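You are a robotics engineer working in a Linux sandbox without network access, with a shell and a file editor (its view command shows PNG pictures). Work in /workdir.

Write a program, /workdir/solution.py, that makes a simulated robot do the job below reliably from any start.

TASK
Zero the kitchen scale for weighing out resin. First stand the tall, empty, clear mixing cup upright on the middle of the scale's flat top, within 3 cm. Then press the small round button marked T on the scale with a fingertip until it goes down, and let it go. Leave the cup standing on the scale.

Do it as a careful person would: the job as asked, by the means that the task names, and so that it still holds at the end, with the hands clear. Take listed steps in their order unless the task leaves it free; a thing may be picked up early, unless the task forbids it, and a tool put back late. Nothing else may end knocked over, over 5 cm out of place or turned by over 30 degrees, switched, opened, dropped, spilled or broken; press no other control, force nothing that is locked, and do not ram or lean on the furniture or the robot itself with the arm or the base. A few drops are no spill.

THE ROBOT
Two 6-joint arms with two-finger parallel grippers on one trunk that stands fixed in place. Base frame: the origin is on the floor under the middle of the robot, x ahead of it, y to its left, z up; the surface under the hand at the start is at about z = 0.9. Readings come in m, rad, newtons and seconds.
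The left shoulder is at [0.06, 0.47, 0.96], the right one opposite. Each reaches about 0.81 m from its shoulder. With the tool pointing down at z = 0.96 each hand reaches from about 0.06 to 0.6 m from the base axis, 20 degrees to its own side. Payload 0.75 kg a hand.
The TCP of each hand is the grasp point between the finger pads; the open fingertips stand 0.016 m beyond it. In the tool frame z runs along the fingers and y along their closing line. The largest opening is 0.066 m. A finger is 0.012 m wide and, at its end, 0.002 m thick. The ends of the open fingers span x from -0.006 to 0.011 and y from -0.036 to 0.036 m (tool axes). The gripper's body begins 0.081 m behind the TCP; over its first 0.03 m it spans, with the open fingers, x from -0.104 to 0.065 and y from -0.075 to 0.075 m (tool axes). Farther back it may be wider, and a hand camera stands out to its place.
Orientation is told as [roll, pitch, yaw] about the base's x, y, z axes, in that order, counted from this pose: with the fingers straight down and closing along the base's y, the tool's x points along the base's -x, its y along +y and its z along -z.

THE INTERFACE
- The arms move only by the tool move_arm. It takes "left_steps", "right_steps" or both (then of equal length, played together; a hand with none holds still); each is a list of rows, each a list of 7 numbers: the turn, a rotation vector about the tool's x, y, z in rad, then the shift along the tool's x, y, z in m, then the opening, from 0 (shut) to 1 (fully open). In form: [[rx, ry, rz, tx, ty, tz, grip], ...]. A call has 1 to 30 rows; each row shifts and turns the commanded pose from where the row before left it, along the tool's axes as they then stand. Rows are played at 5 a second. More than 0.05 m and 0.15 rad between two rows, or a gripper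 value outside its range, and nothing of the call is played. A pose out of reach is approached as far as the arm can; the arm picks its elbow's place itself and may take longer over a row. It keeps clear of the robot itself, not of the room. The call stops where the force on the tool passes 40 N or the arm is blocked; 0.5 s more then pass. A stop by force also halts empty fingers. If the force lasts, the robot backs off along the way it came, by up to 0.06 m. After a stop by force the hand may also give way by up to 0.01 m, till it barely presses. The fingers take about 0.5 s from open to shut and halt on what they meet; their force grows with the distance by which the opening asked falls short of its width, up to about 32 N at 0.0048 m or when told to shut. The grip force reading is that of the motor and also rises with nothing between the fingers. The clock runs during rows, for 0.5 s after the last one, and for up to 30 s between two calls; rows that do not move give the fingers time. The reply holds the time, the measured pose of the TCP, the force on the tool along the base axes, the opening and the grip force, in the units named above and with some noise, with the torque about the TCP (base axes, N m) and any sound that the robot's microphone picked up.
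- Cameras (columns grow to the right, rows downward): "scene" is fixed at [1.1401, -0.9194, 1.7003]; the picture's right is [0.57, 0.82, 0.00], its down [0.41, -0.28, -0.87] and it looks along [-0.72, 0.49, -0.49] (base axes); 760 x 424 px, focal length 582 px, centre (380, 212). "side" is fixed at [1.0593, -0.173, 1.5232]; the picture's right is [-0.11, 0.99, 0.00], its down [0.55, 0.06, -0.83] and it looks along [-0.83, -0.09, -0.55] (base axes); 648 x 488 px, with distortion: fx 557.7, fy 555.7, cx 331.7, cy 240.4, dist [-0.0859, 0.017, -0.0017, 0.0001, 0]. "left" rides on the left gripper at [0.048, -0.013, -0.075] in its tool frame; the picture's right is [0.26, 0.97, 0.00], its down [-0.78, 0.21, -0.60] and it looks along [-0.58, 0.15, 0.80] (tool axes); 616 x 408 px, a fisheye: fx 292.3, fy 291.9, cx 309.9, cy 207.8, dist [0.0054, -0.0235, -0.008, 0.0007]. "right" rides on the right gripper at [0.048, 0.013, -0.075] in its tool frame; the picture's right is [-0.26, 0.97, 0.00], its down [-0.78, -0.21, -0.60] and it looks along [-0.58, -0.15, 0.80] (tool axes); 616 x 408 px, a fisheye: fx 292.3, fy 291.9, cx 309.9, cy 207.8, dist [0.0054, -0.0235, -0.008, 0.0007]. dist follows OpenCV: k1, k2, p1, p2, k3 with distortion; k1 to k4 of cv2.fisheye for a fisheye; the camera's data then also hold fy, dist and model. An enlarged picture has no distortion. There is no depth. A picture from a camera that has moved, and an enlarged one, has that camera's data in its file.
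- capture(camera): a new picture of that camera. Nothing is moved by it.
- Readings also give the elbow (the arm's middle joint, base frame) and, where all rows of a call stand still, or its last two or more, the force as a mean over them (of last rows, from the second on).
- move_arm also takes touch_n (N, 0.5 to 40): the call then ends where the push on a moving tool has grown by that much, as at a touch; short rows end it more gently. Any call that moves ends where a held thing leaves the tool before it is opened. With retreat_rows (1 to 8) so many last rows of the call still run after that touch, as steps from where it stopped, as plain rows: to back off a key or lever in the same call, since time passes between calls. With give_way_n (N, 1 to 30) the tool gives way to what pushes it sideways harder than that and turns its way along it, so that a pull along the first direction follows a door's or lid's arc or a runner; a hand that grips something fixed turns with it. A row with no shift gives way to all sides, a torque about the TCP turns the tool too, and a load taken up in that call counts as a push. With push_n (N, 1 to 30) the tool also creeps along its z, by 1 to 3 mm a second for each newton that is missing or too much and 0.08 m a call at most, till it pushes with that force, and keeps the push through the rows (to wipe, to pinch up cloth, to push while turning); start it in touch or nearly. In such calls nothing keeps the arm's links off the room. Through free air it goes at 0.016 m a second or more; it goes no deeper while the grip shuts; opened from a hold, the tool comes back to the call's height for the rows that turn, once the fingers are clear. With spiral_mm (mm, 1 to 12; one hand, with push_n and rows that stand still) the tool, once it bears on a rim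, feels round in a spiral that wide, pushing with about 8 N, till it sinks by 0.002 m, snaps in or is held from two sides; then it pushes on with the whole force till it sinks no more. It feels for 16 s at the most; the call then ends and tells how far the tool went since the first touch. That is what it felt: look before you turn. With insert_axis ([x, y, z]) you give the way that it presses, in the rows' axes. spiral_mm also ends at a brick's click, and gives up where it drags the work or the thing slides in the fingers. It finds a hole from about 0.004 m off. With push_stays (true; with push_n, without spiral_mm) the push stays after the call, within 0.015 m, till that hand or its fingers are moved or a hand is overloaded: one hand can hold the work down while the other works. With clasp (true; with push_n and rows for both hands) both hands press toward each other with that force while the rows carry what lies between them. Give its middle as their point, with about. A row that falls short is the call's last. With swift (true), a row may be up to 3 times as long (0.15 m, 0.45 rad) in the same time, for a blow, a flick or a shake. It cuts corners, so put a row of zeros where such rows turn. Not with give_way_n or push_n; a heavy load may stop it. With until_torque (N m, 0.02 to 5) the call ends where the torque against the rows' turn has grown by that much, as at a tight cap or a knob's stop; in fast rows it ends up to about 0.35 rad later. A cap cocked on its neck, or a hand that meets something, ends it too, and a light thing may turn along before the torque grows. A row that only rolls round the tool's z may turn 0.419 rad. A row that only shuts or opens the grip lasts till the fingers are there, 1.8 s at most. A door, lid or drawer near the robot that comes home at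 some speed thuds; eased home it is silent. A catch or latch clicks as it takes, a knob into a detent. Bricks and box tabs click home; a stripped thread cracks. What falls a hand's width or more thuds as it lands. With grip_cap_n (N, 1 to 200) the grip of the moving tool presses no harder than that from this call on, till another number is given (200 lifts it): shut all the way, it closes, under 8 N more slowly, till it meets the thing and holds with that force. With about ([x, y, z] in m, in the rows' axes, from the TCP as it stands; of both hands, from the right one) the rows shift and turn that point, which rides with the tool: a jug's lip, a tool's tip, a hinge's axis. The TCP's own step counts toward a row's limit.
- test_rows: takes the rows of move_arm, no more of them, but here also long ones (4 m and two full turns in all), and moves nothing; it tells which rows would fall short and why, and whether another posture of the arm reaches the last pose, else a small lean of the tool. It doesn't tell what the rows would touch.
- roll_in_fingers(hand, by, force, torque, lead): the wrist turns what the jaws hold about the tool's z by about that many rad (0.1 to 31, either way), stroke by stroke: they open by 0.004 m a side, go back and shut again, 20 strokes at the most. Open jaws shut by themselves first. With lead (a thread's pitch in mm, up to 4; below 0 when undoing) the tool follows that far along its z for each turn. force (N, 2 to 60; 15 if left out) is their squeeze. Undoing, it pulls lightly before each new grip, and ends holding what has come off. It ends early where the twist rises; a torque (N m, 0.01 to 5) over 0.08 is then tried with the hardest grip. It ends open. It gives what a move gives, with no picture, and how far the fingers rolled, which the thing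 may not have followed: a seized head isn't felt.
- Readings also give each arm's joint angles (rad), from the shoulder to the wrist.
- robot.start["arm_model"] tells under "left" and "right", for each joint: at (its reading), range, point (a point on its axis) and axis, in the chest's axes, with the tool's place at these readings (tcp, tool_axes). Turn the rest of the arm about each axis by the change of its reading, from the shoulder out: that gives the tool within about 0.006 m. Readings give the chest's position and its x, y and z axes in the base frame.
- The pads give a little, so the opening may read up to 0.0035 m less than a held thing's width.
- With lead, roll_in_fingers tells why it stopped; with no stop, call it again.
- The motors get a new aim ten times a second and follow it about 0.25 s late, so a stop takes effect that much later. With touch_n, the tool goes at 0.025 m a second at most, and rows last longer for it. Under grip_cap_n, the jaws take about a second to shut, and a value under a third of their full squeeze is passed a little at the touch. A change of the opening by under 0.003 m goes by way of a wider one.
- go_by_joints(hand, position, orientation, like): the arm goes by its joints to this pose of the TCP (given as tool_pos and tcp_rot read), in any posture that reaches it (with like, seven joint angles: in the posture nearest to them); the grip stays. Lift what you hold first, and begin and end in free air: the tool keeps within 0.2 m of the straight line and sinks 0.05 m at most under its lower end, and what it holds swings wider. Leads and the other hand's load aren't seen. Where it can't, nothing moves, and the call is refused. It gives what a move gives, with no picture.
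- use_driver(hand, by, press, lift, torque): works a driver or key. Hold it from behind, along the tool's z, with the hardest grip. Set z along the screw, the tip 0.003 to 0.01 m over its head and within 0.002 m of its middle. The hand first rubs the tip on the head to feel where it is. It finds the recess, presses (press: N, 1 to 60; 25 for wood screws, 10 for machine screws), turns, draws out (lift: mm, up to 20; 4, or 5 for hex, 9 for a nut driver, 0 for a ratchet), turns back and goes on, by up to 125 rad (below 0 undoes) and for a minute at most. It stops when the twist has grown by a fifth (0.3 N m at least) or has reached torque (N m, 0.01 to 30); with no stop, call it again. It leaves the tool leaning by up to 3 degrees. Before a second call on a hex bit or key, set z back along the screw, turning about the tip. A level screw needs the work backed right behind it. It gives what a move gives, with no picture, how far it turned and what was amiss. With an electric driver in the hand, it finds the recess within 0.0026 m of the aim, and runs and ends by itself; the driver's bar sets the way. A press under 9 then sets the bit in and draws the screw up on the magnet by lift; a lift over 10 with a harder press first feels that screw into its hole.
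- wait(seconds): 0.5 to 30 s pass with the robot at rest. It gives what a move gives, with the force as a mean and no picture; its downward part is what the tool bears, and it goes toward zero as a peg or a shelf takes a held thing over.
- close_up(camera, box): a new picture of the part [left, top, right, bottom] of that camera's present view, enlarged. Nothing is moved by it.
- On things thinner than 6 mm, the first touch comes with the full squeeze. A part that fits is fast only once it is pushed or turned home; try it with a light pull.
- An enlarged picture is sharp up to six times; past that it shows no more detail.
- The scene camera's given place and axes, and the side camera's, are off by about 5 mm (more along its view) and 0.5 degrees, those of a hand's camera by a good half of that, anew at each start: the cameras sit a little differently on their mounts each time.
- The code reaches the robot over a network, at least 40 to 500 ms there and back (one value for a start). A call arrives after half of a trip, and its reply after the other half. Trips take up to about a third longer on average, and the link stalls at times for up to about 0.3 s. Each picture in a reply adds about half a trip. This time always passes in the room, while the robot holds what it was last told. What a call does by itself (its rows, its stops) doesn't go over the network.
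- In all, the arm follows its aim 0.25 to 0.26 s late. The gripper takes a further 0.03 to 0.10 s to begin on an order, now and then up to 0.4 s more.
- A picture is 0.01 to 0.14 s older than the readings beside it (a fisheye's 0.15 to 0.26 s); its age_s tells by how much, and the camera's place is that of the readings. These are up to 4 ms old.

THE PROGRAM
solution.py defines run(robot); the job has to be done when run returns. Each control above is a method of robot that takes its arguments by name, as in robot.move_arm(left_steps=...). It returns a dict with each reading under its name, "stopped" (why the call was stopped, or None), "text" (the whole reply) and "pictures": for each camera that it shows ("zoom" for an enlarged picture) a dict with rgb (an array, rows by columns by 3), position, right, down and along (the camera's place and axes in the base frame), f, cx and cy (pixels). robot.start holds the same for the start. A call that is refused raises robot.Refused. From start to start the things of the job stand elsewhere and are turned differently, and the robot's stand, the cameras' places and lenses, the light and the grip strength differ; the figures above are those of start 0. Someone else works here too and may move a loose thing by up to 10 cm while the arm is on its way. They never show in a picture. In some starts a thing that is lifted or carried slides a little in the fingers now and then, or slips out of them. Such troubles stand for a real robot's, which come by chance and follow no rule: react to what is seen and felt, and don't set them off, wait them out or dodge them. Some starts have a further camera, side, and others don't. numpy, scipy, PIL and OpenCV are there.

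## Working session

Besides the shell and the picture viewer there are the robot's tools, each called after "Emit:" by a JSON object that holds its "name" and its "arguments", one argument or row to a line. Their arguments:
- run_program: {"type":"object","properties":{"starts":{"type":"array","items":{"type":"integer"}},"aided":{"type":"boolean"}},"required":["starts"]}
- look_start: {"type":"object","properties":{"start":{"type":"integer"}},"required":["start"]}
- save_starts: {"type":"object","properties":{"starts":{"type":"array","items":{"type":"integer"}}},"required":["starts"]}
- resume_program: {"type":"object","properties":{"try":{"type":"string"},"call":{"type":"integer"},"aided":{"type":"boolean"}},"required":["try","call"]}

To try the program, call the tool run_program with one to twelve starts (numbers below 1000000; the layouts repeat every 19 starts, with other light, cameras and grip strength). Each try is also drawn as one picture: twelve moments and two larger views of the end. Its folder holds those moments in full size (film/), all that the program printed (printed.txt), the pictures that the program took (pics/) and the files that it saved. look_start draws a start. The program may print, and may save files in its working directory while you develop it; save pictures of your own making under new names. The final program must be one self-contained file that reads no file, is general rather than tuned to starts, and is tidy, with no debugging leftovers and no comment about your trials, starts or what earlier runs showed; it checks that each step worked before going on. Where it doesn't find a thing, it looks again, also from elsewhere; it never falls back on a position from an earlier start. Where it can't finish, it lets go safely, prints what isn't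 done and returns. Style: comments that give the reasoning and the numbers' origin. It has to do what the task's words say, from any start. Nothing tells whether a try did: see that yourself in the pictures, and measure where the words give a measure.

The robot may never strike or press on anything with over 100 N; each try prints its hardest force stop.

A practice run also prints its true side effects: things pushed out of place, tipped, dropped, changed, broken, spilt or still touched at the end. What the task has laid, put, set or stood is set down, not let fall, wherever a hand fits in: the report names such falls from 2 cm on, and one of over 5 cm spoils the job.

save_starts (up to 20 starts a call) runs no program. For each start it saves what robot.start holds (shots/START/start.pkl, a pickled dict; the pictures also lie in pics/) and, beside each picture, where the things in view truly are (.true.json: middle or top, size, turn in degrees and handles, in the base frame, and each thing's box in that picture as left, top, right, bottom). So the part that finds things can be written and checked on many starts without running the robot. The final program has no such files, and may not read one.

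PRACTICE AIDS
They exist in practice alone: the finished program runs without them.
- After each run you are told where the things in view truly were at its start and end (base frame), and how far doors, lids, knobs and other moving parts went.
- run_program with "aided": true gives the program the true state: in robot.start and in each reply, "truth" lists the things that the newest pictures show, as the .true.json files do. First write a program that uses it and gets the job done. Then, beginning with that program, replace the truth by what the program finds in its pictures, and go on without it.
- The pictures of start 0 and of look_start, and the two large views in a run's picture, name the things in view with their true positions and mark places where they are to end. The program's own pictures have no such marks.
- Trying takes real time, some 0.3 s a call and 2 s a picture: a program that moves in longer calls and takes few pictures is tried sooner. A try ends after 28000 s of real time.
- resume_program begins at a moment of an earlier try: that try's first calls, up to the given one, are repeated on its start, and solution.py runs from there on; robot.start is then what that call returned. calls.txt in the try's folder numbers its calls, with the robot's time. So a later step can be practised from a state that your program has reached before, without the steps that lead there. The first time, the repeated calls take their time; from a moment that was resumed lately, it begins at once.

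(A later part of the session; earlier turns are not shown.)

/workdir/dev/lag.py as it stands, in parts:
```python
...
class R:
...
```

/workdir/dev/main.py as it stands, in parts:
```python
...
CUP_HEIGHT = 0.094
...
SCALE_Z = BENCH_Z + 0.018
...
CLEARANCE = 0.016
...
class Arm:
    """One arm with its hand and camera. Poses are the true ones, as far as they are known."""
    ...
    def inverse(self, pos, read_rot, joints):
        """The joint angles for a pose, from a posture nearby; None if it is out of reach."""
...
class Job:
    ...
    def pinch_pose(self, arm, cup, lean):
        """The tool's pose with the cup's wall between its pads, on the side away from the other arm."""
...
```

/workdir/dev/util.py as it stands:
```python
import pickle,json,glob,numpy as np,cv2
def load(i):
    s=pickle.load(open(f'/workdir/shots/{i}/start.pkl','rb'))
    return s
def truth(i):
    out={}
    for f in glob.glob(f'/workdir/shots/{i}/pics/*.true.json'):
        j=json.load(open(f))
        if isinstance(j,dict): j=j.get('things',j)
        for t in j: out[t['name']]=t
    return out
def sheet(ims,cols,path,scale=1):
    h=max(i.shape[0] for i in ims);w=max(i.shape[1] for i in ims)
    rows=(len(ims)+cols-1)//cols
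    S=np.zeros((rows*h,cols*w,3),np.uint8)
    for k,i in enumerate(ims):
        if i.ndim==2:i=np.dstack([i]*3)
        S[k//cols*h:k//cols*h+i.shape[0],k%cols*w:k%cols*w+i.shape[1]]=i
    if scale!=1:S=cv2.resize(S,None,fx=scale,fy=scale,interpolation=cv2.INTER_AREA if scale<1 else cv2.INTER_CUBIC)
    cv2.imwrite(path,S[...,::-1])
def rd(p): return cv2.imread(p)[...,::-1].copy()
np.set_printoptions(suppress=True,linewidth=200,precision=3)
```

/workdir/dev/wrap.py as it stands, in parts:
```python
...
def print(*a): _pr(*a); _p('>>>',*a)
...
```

```bash
cd /workdir/dev && for s in 6 7; do python3 show.py "012_start$s" | cut -c1-140 | tail -n 15; python3 - <<E
from util import *
L,F=pickle.load(open('/workdir/runs/012_start$s/log.pkl','rb'))
for i,(n,k,r) in enumerate(L):
    if i>18 and 'right_force' in r: print(i,n[:4],r['right_force'],r['right_joint angles'],r['right_tool_pos'])
E
done;  python3 show.py "012_start4" | cut -c1-140 | sed -n 6,40p
```

```text
20 31.6 r [ 555.5 -181.2 1024.2] Fz -10.6 w 0.0035 33.2 cup [0.539, -0.154, 0.979] 2 | bring err [-1.1 -0. -2.1] lean 26 skew [-1.8 -0.8 0.7
  fit 21 RIM 0.67 g 0.0 [ 536.6 -153.7 1024.1] [-1.4 -0.8] -5.5
22 35.5 r [ 414. 34.1 1025.7] Fz -12.0 w 0.0035 33.4 cup [0.385, 0.053, 0.982] 1 | bring err [-0.2 -1.7 -0.5] lean 26 skew [-1.8 -0.8 0.7]
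  fit 23 RIM 0.62 g 0.26 [ 385.8 51.5 1026.2] [-0.2 -0.6] 19.1
  fit 23 PLATE 0.83 g 0.29 [387.4 59.6 913.2] [-0.2 0.3] 2.7
24 38.4 r [ 415.5 43.2 1020. ] Fz -11.4 w 0.0035 32.6 cup [0.386, 0.062, 0.976] 1 | bring err [-0.7 0.2 -0. ] lean 26 skew [-1.8 -0.8 0.7]
  fit 25 RIM 0.56 g 0.0 [ 386.4 59.6 1018.1] [-5.5 2.7] 21.1
26 40.1 r [ 415.5 43.6 1020.3] Fz -1.2 w 0.0035 33.1 cup [0.387, 0.062, 0.977] 1 | set_down err [-0.3 -0.2 3.6] lean 26 skew [-1.8 -0.8 0.7]
27 41.3 r [ 415.5 43.6 1011. ] Fz -8.7 w 0.0035 33.6 stopped in row 3 (right hand): the force on the tool passed its limit at 40 N (the read
>>> Looking again: the right arm stopped: stopped in row 3 (right hand): the force on the tool passed its limit at 40 N (the readings are fr
29 43.4 l [ 277. 471.4 1129.1] Fz -2.7 w 0.066 0.0 cup [0.386, 0.062, 0.967] 1
30 46.0 r [ 415.5 43.6 1011.1] Fz 3.4 w 0.0329 0.0 cup [0.385, 0.063, 0.965] 0
31 47.2 r [ 415. 43.2 1023.1] Fz -3.5 w 0.0329 0.1 stopped in row 3 (right hand): the force on the tool passed its limit at 40 N (the readin
>>> Traceback (most recent call last): File "solution.py", line 821, in run if self.advance(): ~~~~~~~~~~~~^^ File "solution.py", line 808, 

20 move [-2.1, 0.9, -10.6] [0.531, 0.473, 0.0, 1.079, -0.007, 1.155, -0.059] [0.5555, -0.1812, 1.0242]
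22 move [-19.1, -28.0, -12.0] [0.953, 0.689, 0.0, 0.703, 0.017, 1.316, -0.059] [0.414, 0.0341, 1.0257]
24 move [-18.1, -27.2, -11.4] [0.958, 0.745, 0.0, 0.62, 0.024, 1.347, -0.061] [0.4155, 0.0432, 1.02]
26 move [2.7, 2.6, -1.2] [0.958, 0.745, 0.0, 0.618, 0.021, 1.346, -0.061] [0.4155, 0.0436, 1.0203]
27 move [-11.6, -16.4, -8.7] [0.96, 0.744, 0.0, 0.651, 0.017, 1.323, -0.061] [0.4155, 0.0436, 1.011]
28 go_b [9.3, 14.5, 6.9] [0.96, 0.744, 0.0, 0.653, 0.017, 1.321, -0.061] [0.4155, 0.0436, 1.0111]
29 move [9.6, 13.5, 5.0] [0.96, 0.742, 0.0, 0.653, 0.017, 1.321, -0.061] [0.4155, 0.0436, 1.0111]
30 move [6.8, 9.9, 3.4] [0.96, 0.742, 0.0, 0.654, 0.017, 1.321, -0.061] [0.4155, 0.0436, 1.0111]
31 move [-10.2, -13.8, -3.5] [0.96, 0.721, 0.0, 0.661, 0.019, 1.311, -0.061] [0.415, 0.0432, 1.0231]
32 go_b [4.3, 7.4, 3.1] [0.96, 0.719, 0.0, 0.661, 0.019, 1.309, -0.061] [0.4151, 0.0433, 1.023]
16 26.9 r [ 445.6 -116.7 989.9] Fz -2.4 w 0.033 0.0 cup [0.422, -0.09, 0.947] 0 | pick_up err [ 0.7 -0.4 -0.6] lean 30 skew [-2.9 -0.7 0.2]
  fit 17 RIM 0.71 g 0.88 [419.4 -93.5 990.8] [0. 0.7] 1.5
18 29.5 r [ 445.8 -114.6 991.6] Fz -0.4 w 0.0038 29.1 cup [0.424, -0.092, 0.948] 1
  fit 19 RIM 0.65 g 0.71 [420.3 -94.6 990.6] [-0.1 -0.1] 0.3
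20 31.7 r [ 444. -117.5 1025. ] Fz -10.3 w 0.0034 28.6 cup [0.424, -0.097, 0.979] 6 | bring err [-1.5 -1.7 -0.1] lean 31 skew [-2.9 -0.7 0.2
  fit 21 RIM 0.69 g 0.0 [ 418. -98. 1021.4] [-2.1 -4.3] 0.1
22 35.5 r [ 371.9 93.1 1025.9] Fz -10.3 w 0.0034 28.9 cup [0.341, 0.106, 0.985] 1 | bring err [ 0.5 -2.7 0.5] lean 30 skew [-2.9 -0.7 0.2]
  fit 23 RIM 0.69 g 0.0 [ 340.4 103.7 1024.6] [-0.1 -0.6] 18.8
  fit 23 PLATE 0.88 g 0.28 [341.6 109.4 908.9] [-0.4 0.2] 3.7
>>> Looking again: a pose is out of the right arm's reach.
24 37.3 l [ 278.5 469.2 1130.4] Fz 0.2 w 0.0659 0.1 cup [0.341, 0.107, 0.986] 2
25 39.8 r [ 370.5 94.2 1024.9] Fz 1.4 w 0.0332 0.0 cup [0.344, 0.109, 0.965] 0
26 41.0 r [ 370.1 94.2 1040.1] Fz -10.4 w 0.0332 0.0 stopped in row 3 (right hand): the force on the tool passed its limit at 40 N (the read
>>> Traceback (most recent call last): File "solution.py", line 821, in run if self.advance(): ~~~~~~~~~~~~^^ File "solution.py", line 808, 

20 move [-0.1, -0.1, -10.3] [0.749, 0.223, 0.0, 1.487, -0.023, 0.909, -0.042] [0.444, -0.1175, 1.025]
22 move [-16.4, -28.9, -10.3] [1.047, 0.824, 0.0, 0.473, 0.059, 1.353, -0.044] [0.3719, 0.0931, 1.0259]
24 move [-14.3, -25.7, -8.4] [1.047, 0.824, 0.0, 0.471, 0.059, 1.353, -0.044] [0.3718, 0.0933, 1.0261]
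25 move [-1.4, -4.0, 1.4] [1.051, 0.822, 0.0, 0.478, 0.058, 1.349, -0.044] [0.3705, 0.0942, 1.0249]
26 move [-13.5, -24.5, -10.4] [1.051, 0.778, 0.0, 0.524, 0.058, 1.307, -0.044] [0.3701, 0.0942, 1.0401]
27 go_b [0.5, 0.8, -1.8] [1.051, 0.777, 0.0, 0.525, 0.058, 1.306, -0.044] [0.37, 0.0944, 1.04]
  fit 10 RIM 1.0 g 0.6 [ 430.8 -116.2 1010.3] [-0.3 -0.1] 0.0
11 16.9 l [ 277.1 469.7 1131.1] Fz 9.5 w 0.0661 0.0 cup [0.426, -0.14, 0.947] 0 | park err [-2.9 -0.2 1.1] lean 0 skew [-2. 1.5 0.2]
12 20.2 r [ 398.6 -164. 1140.7] Fz -17.4 w 0.0661 0.0 cup [0.426, -0.14, 0.947] 0 | look_at err [0.4 0.1 0.7] lean 10 skew [0. 0. 0.]
  fit 13 RIM 0.9 g 0.89 [ 422.2 -143.6 997.7] [ 0.8 -1.6] 0.0
14 23.1 r [ 430.9 -179.9 1046. ] Fz 5.8 w 0.033 0.1 cup [0.426, -0.14, 0.947] 0 | pick_up err [-1.4 -0.3 2.4] lean 17 skew [-0.5 1.7 0.1]
  fit 15 RIM 0.81 g 0.63 [ 421.8 -146.6 996.1] [-0.6 1.4] 0.0
16 25.5 r [ 447.8 -170.6 990.7] Fz 4.7 w 0.033 0.1 cup [0.426, -0.14, 0.947] 0 | pick_up err [-0.5 -0.4 -4.4] lean 17 skew [-0.1 0.3 -0. ]
  fit 17 RIM 0.6 g 0.81 [ 424.9 -146.1 995.1] [0.2 0.6] 0.5
18 27.1 r [ 450. -169.3 995.8] Fz -6.2 w 0.033 0.1 cup [0.426, -0.14, 0.947] 0 | pick_up err [-0.1 1. 1.9] lean 17 skew [-0.1 0.3 -0. ]
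19 29.9 r [ 450.1 -168.2 996.8] Fz 1.8 w 0.0028 33.1 cup [0.427, -0.141, 0.947] 0
  fit 20 RIM 0.64 g 0.6 [ 426.1 -146.4 995. ] [0.4 1.2] 0.9
21 31.9 r [ 449.5 -169. 1032.8] Fz -10.3 w 0.0022 33.1 cup [0.43, -0.144, 0.98] 6 | bring err [-1.5 -0.6 1.3] lean 18 skew [-0.1 0.3 -0. ]
  fit 22 RIM 0.67 g 0.0 [ 425.1 -146.7 1026.7] [-3.4 -2.3] 1.3
23 35.5 r [ 370.7 38.2 1032.2] Fz -12.6 w 0.0022 33.5 cup [0.341, 0.057, 0.981] 3 | bring err [-0.7 -0.1 -0.4] lean 19 skew [-0.1 0.3 -0. ]
  fit 24 RIM 0.57 g 0.24 [ 340.2 50.2 1029.6] [-1. -2.4] 21.2
  fit 24 PLATE 0.79 g 0.26 [347.5 53.8 915.7] [-0.5 0.1] 6.5
25 38.3 r [ 378.5 41.6 1023.4] Fz -12.7 w 0.0022 33.1 cup [0.347, 0.062, 0.974] 1 | bring err [-0.9 0.3 -0.8] lean 19 skew [-0.1 0.3 -0. ]
  fit 26 RIM 0.56 g 0.0 [ 348. 54. 1021.8] [-0.1 -0. ] 20.9
27 39.9 r [ 378.7 41.6 1019.1] Fz 9.7 w 0.0022 32.7 cup [0.347, 0.062, 0.97] 1 | set_down err [-1.1 0.2 0.5] lean 19 skew [-0.1 0.3 -0. ]
28 41.1 r [ 378.4 40.9 1015.4] Fz 11.4 w 0.0022 33.2 cup [0.347, 0.061, 0.966] 1 | set_down err [-0.3 -0.7 -1.7] lean 19 skew [-0.1 0.3 -0. 
29 42.3 r [ 378.9 40.7 1015.1] Fz 3.0 w 0.0022 32.9 cup [0.347, 0.061, 0.966] 0 | set_down err [ 0.5 -0.2 1.7] lean 19 skew [-0.1 0.3 -0. ]
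30 43.5 r [ 378.9 40.6 1014.8] Fz 1.1 w 0.0022 33.0 cup [0.347, 0.06, 0.965] 0 | set_down err [ 0. -0.1 1.7] lean 19 skew [-0.1 0.3 -0. ]
31 44.7 r [ 378.9 40.5 1014.8] Fz 12.5 w 0.0022 33.1 cup [0.347, 0.06, 0.966] 0 | set_down err [ 0. -0.1 2. ] lean 19 skew [-0.1 0.3 -0. ]
32 47.1 r [ 378.7 40.4 1015.2] Fz -5.8 w 0.0328 0.1 cup [0.347, 0.061, 0.965] 0
33 49.3 r [ 378.2 40.4 1076.7] Fz 10.0 w 0.0328 0.0 cup [0.347, 0.061, 0.965] 0 | rise err [-0.5 0. -3.3] lean 28 skew [-0.1 0.3 -0. ]
34 53.9 r [ 275.7 -469.5 1131.2] Fz -8.2 w 0.0658 0.1 cup [0.347, 0.061, 0.965] 0 | park err [-4.3 0.6 1.2] lean 0 skew [-0.1 0.3 -0. ]
35 57.5 l [ 280.6 98.1 1163. ] Fz -18.3 w 0.0661 0.0 cup [0.347, 0.061, 0.965] 0 | look_at err [-1.3 -0.4 -0.4] lean 5 skew [-2. 1.5 0.2]
  fit 36 PANEL 0.98 g 0.86 [340.9 51.3 923.5] [ 1.2 -0.7] 1.1
  fit 36 WHOLE_SCALE 0.95 g 0.98 [341.1 50.3 919.8] [-0.4 -0.3] 1.0
  fit 36 RIM 1.0 g 0.86 [ 336.8 55.3 1021.8] [-1.1 -0.6] 0.0
37 60.6 l [ 252. -10.7 1064.1] Fz -13.8 w 0.0 24.2 cup [0.399, 0.094, 0.965] 0 | press_button err [-0.8 -0.4 -2.5] lean 15 skew [-1.9 1.9 0.
38 62.5 l [251.8 -9.2 998.4] Fz 6.6 w 0.0 23.7 cup [0.4, 0.095, 0.965] 0 | press_button err [-1. 1.1 1.8] lean 15 skew [-1.9 1.9 0.1]
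  fit 39 PANEL 0.91 g 0.6 [342.8 51.7 918.9] [-0.3 -2.7] 0.8
  fit 39 WHOLE_SCALE 0.94 g 0.91 [342.3 52.5 915.6] [0.9 0.4] 1.4
40 65.0 l [256.1 -12.7 957.6] Fz 7.9 w 0.0 23.8 cup [0.4, 0.095, 0.965] 0 | press_button err [ 0. -1.2 -1.4] lean 15 skew [-2. 1. -0.1]
```

```bash
cd /workdir/dev && cat > frc.py <<'E'
from util import *; import sys
A=[]
for d in sorted(sum((glob.glob('/workdir/runs/'+a) for a in sys.argv[1:]),[])):
    try: L,F=pickle.load(open(d+'/log.pkl','rb'))
    except Exception: continue
    for n,k,r in L:
        if n=='move_arm':
            h='left' if 'left_steps' in k else 'right'
            A.append((r[h+'_joint angles'][3],np.linalg.norm(r[h+'_force'])))
A=np.array(A)
for lo in np.r_[np.arange(.3,1.3,.1),1.3,1.6,1.9]:
    hi=lo+(.1 if lo<1.29 else .3); m=(A[:,0]>=lo)&(A[:,0]<hi)
    if m.any(): print('%.1f'%lo,m.sum(),np.sort(A[m,1])[::-1][:5].round())
E
python3 frc.py '009*' '010*' '012*'
python3 - <<'E'
from lag import *
st=load(0); a=Arm(R(st),'left'); j=Job(R(st))
print(a.limits)
print('lean \\ r', [0.55,0.58,0.6,0.62,0.64,0.66,0.68])
for lean in (15,20,25,30,35,40,45):
    row=[]
    for r in (0.55,0.58,0.6,0.62,0.64,0.66,0.68):
        p=np.array([0.06+r*.6,0.47-r*.8,SCALE_Z+CUP_HEIGHT+CLEARANCE]); q=a.inverse(*j.pinch_pose(a,p,np.radians(lean)),a.joints); row.append(0 if q is None else round(q[2],2))
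    print(lean,np.array(row))
ims=[]
for d in ('012_start4','012_start11','012_start13'):
    L,F=pickle.load(open('/workdir/runs/'+d+'/log.pkl','rb'))
    w=1;n_=0
    for i,(n,k,r) in enumerate(L):
        if 'left_width' in r: w=r['left_width']
        if n=='capture' and k['camera']=='left' and w<0.0005 and n_<2: ims.append(r['pictures']['left']['rgb']); n_+=1
sheet(ims[0::2]+ims[1::2],3,'a.png',.7)
E
```

```text
0.4 11 [35. 35. 34. 34. 33.]
0.5 22 [39. 38. 35. 35. 34.]
0.6 53 [39. 37. 36. 35. 35.]
0.7 76 [36. 36. 34. 34. 34.]
0.8 54 [37. 35. 33. 32. 31.]
0.9 37 [33. 32. 31. 30. 30.]
1.0 51 [29. 29. 29. 29. 29.]
1.1 74 [29. 27. 25. 23. 23.]
1.2 40 [24. 24. 24. 24. 24.]
1.3 86 [24. 24. 23. 22. 22.]
1.6 83 [19. 17. 17. 16. 16.]
[[-3.054  3.054]
 [-1.815  1.222]
 [ 0.035  3.107]
 [-3.054  3.054]
 [-1.833  2.199]
 [-3.054  3.054]]
lean \ r [0.55, 0.58, 0.6, 0.62, 0.64, 0.66, 0.68]
15 [0.93 0.61 0.   0.   0.   0.   0.  ]
20 [1.08 0.84 0.61 0.   0.   0.   0.  ]
25 [1.2  1.   0.84 0.61 0.   0.   0.  ]
30 [1.32 1.14 1.   0.84 0.6  0.   0.  ]
35 [1.43 1.26 1.14 1.   0.83 0.59 0.  ]
40 [1.52 1.37 1.26 1.14 0.99 0.82 0.57]
45 [1.61 1.47 1.36 1.25 1.12 0.97 0.79]
```

View /workdir/dev/a.png

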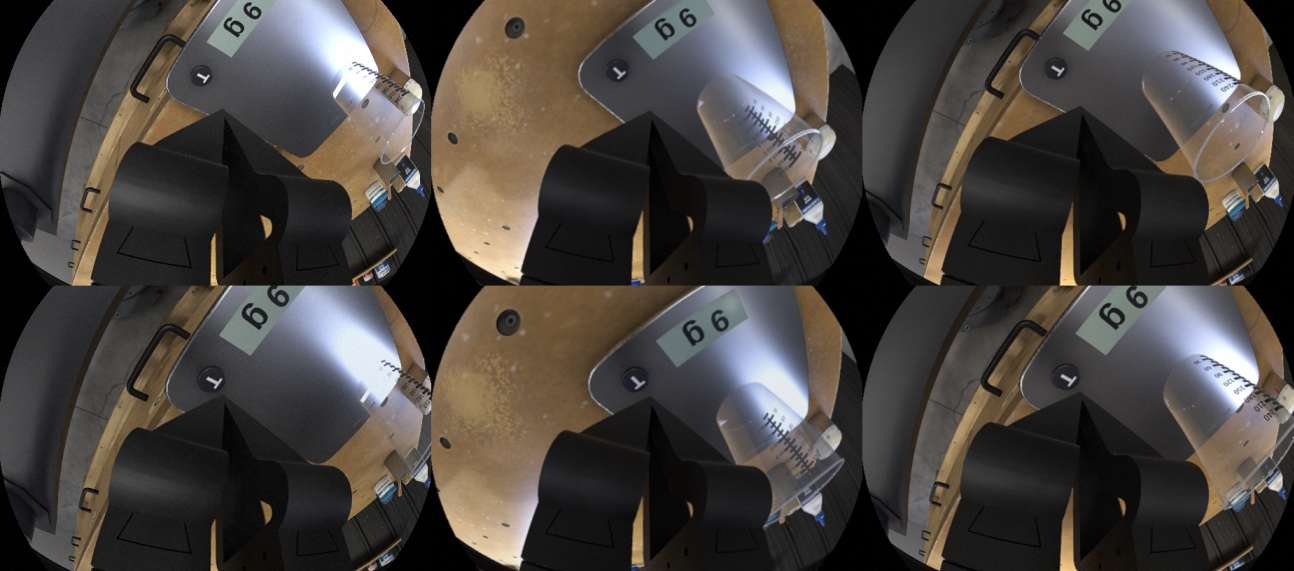

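```bash
cd /workdir/dev && cat > prs.py <<'E'
from util import *; import sys
for d in sorted(glob.glob('/workdir/runs/'+sys.argv[1])):
    L,F=pickle.load(open(d+'/log.pkl','rb'))
    for i,(n,k,r) in enumerate(L):
        if n=='move_arm' and 'click' in r['text']:
            print(d[-11:],' '.join('%s%.1f/%.0f'%('*' if j==i else '',L[j][2]['left_tool_pos'][2]*1000-900,L[j][2]['left_force'][2]) for j in range(i-5,i+3) if L[j][0]=='move_arm' and L[j][2]['left_tool_pos'][2]<.955))
E
python3 prs.py '012*'; python3 - <<'E'
from util import *
print(np.ptp([load(i)['chest position'] for i in range(59)],axis=0), np.ptp([load(i)['arm_model']['left']['point'][0] for i in range(59)],axis=0))
print(truth(0)['kitchen scale'],truth(0)['mixing cup'])
E
grep -h "PLATE" ../runs/012*/dbg.txt | awk '{print $4}' | sort -n | tr '\n' ' '
```

```text
012_start10 35.0/5 *33.7/7 33.0/6
012_start11 43.7/2 43.3/5 41.2/6 *39.3/8 38.2/9
012_start12 44.4/6 41.7/7 39.6/6 39.0/6 *37.0/4 36.9/7
012_start13 40.9/6 39.2/5 37.4/7 *36.3/7 35.1/8
012_start14 40.0/6 38.0/6 35.9/7 *35.0/6 33.8/10
012_start15 37.4/4 35.9/6 *33.9/6 33.5/7
/012_start2 51.4/4 37.9/5 35.4/5 34.6/6 *33.3/7 32.7/9
/012_start4 41.5/7 38.5/6 36.4/7 35.3/7 *33.7/8 33.2/15
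/012_start4 38.1/6 36.8/7 *34.6/7 33.6/8
/012_start5 39.8/6 37.2/6 35.7/6 *34.5/8 34.3/14
/012_start9 37.5/6 *35.1/8 33.8/8
[0.    0.    0.001] [0. 0. 0.]
{'name': 'kitchen scale', 'centre': [0.362, 0.06, 0.909], 'size': [0.17, 0.22, 0.018], 'yaw': -86.0, 'tilt': 0, 'foot_top_z': [0.9, 0.918], 'box': [168, 24, 355, 232]} {'name': 'mixing cup', 'centre': [0.529, -0.157, 0.947], 'size': [0.074, 0.073, 0.095], 'yaw': 123.0, 'tilt': 0, 'foot_top_z': [0.9, 0.995], 'box': [57, 212, 116, 258]}
0.27 0.33 0.35 0.38 0.4 0.44 0.46 0.46 0.48 0.48 0.48 0.49 0.5 0.5 0.5 0.52 0.52 0.52 0.52 0.54 0.56 0.71 0.75 0.77 0.79 0.79 0.81 0.81 0.81 0.83 0.83 0.83 0.83 0.85 0.88 0.88 0.88 0.88 0.92 
```

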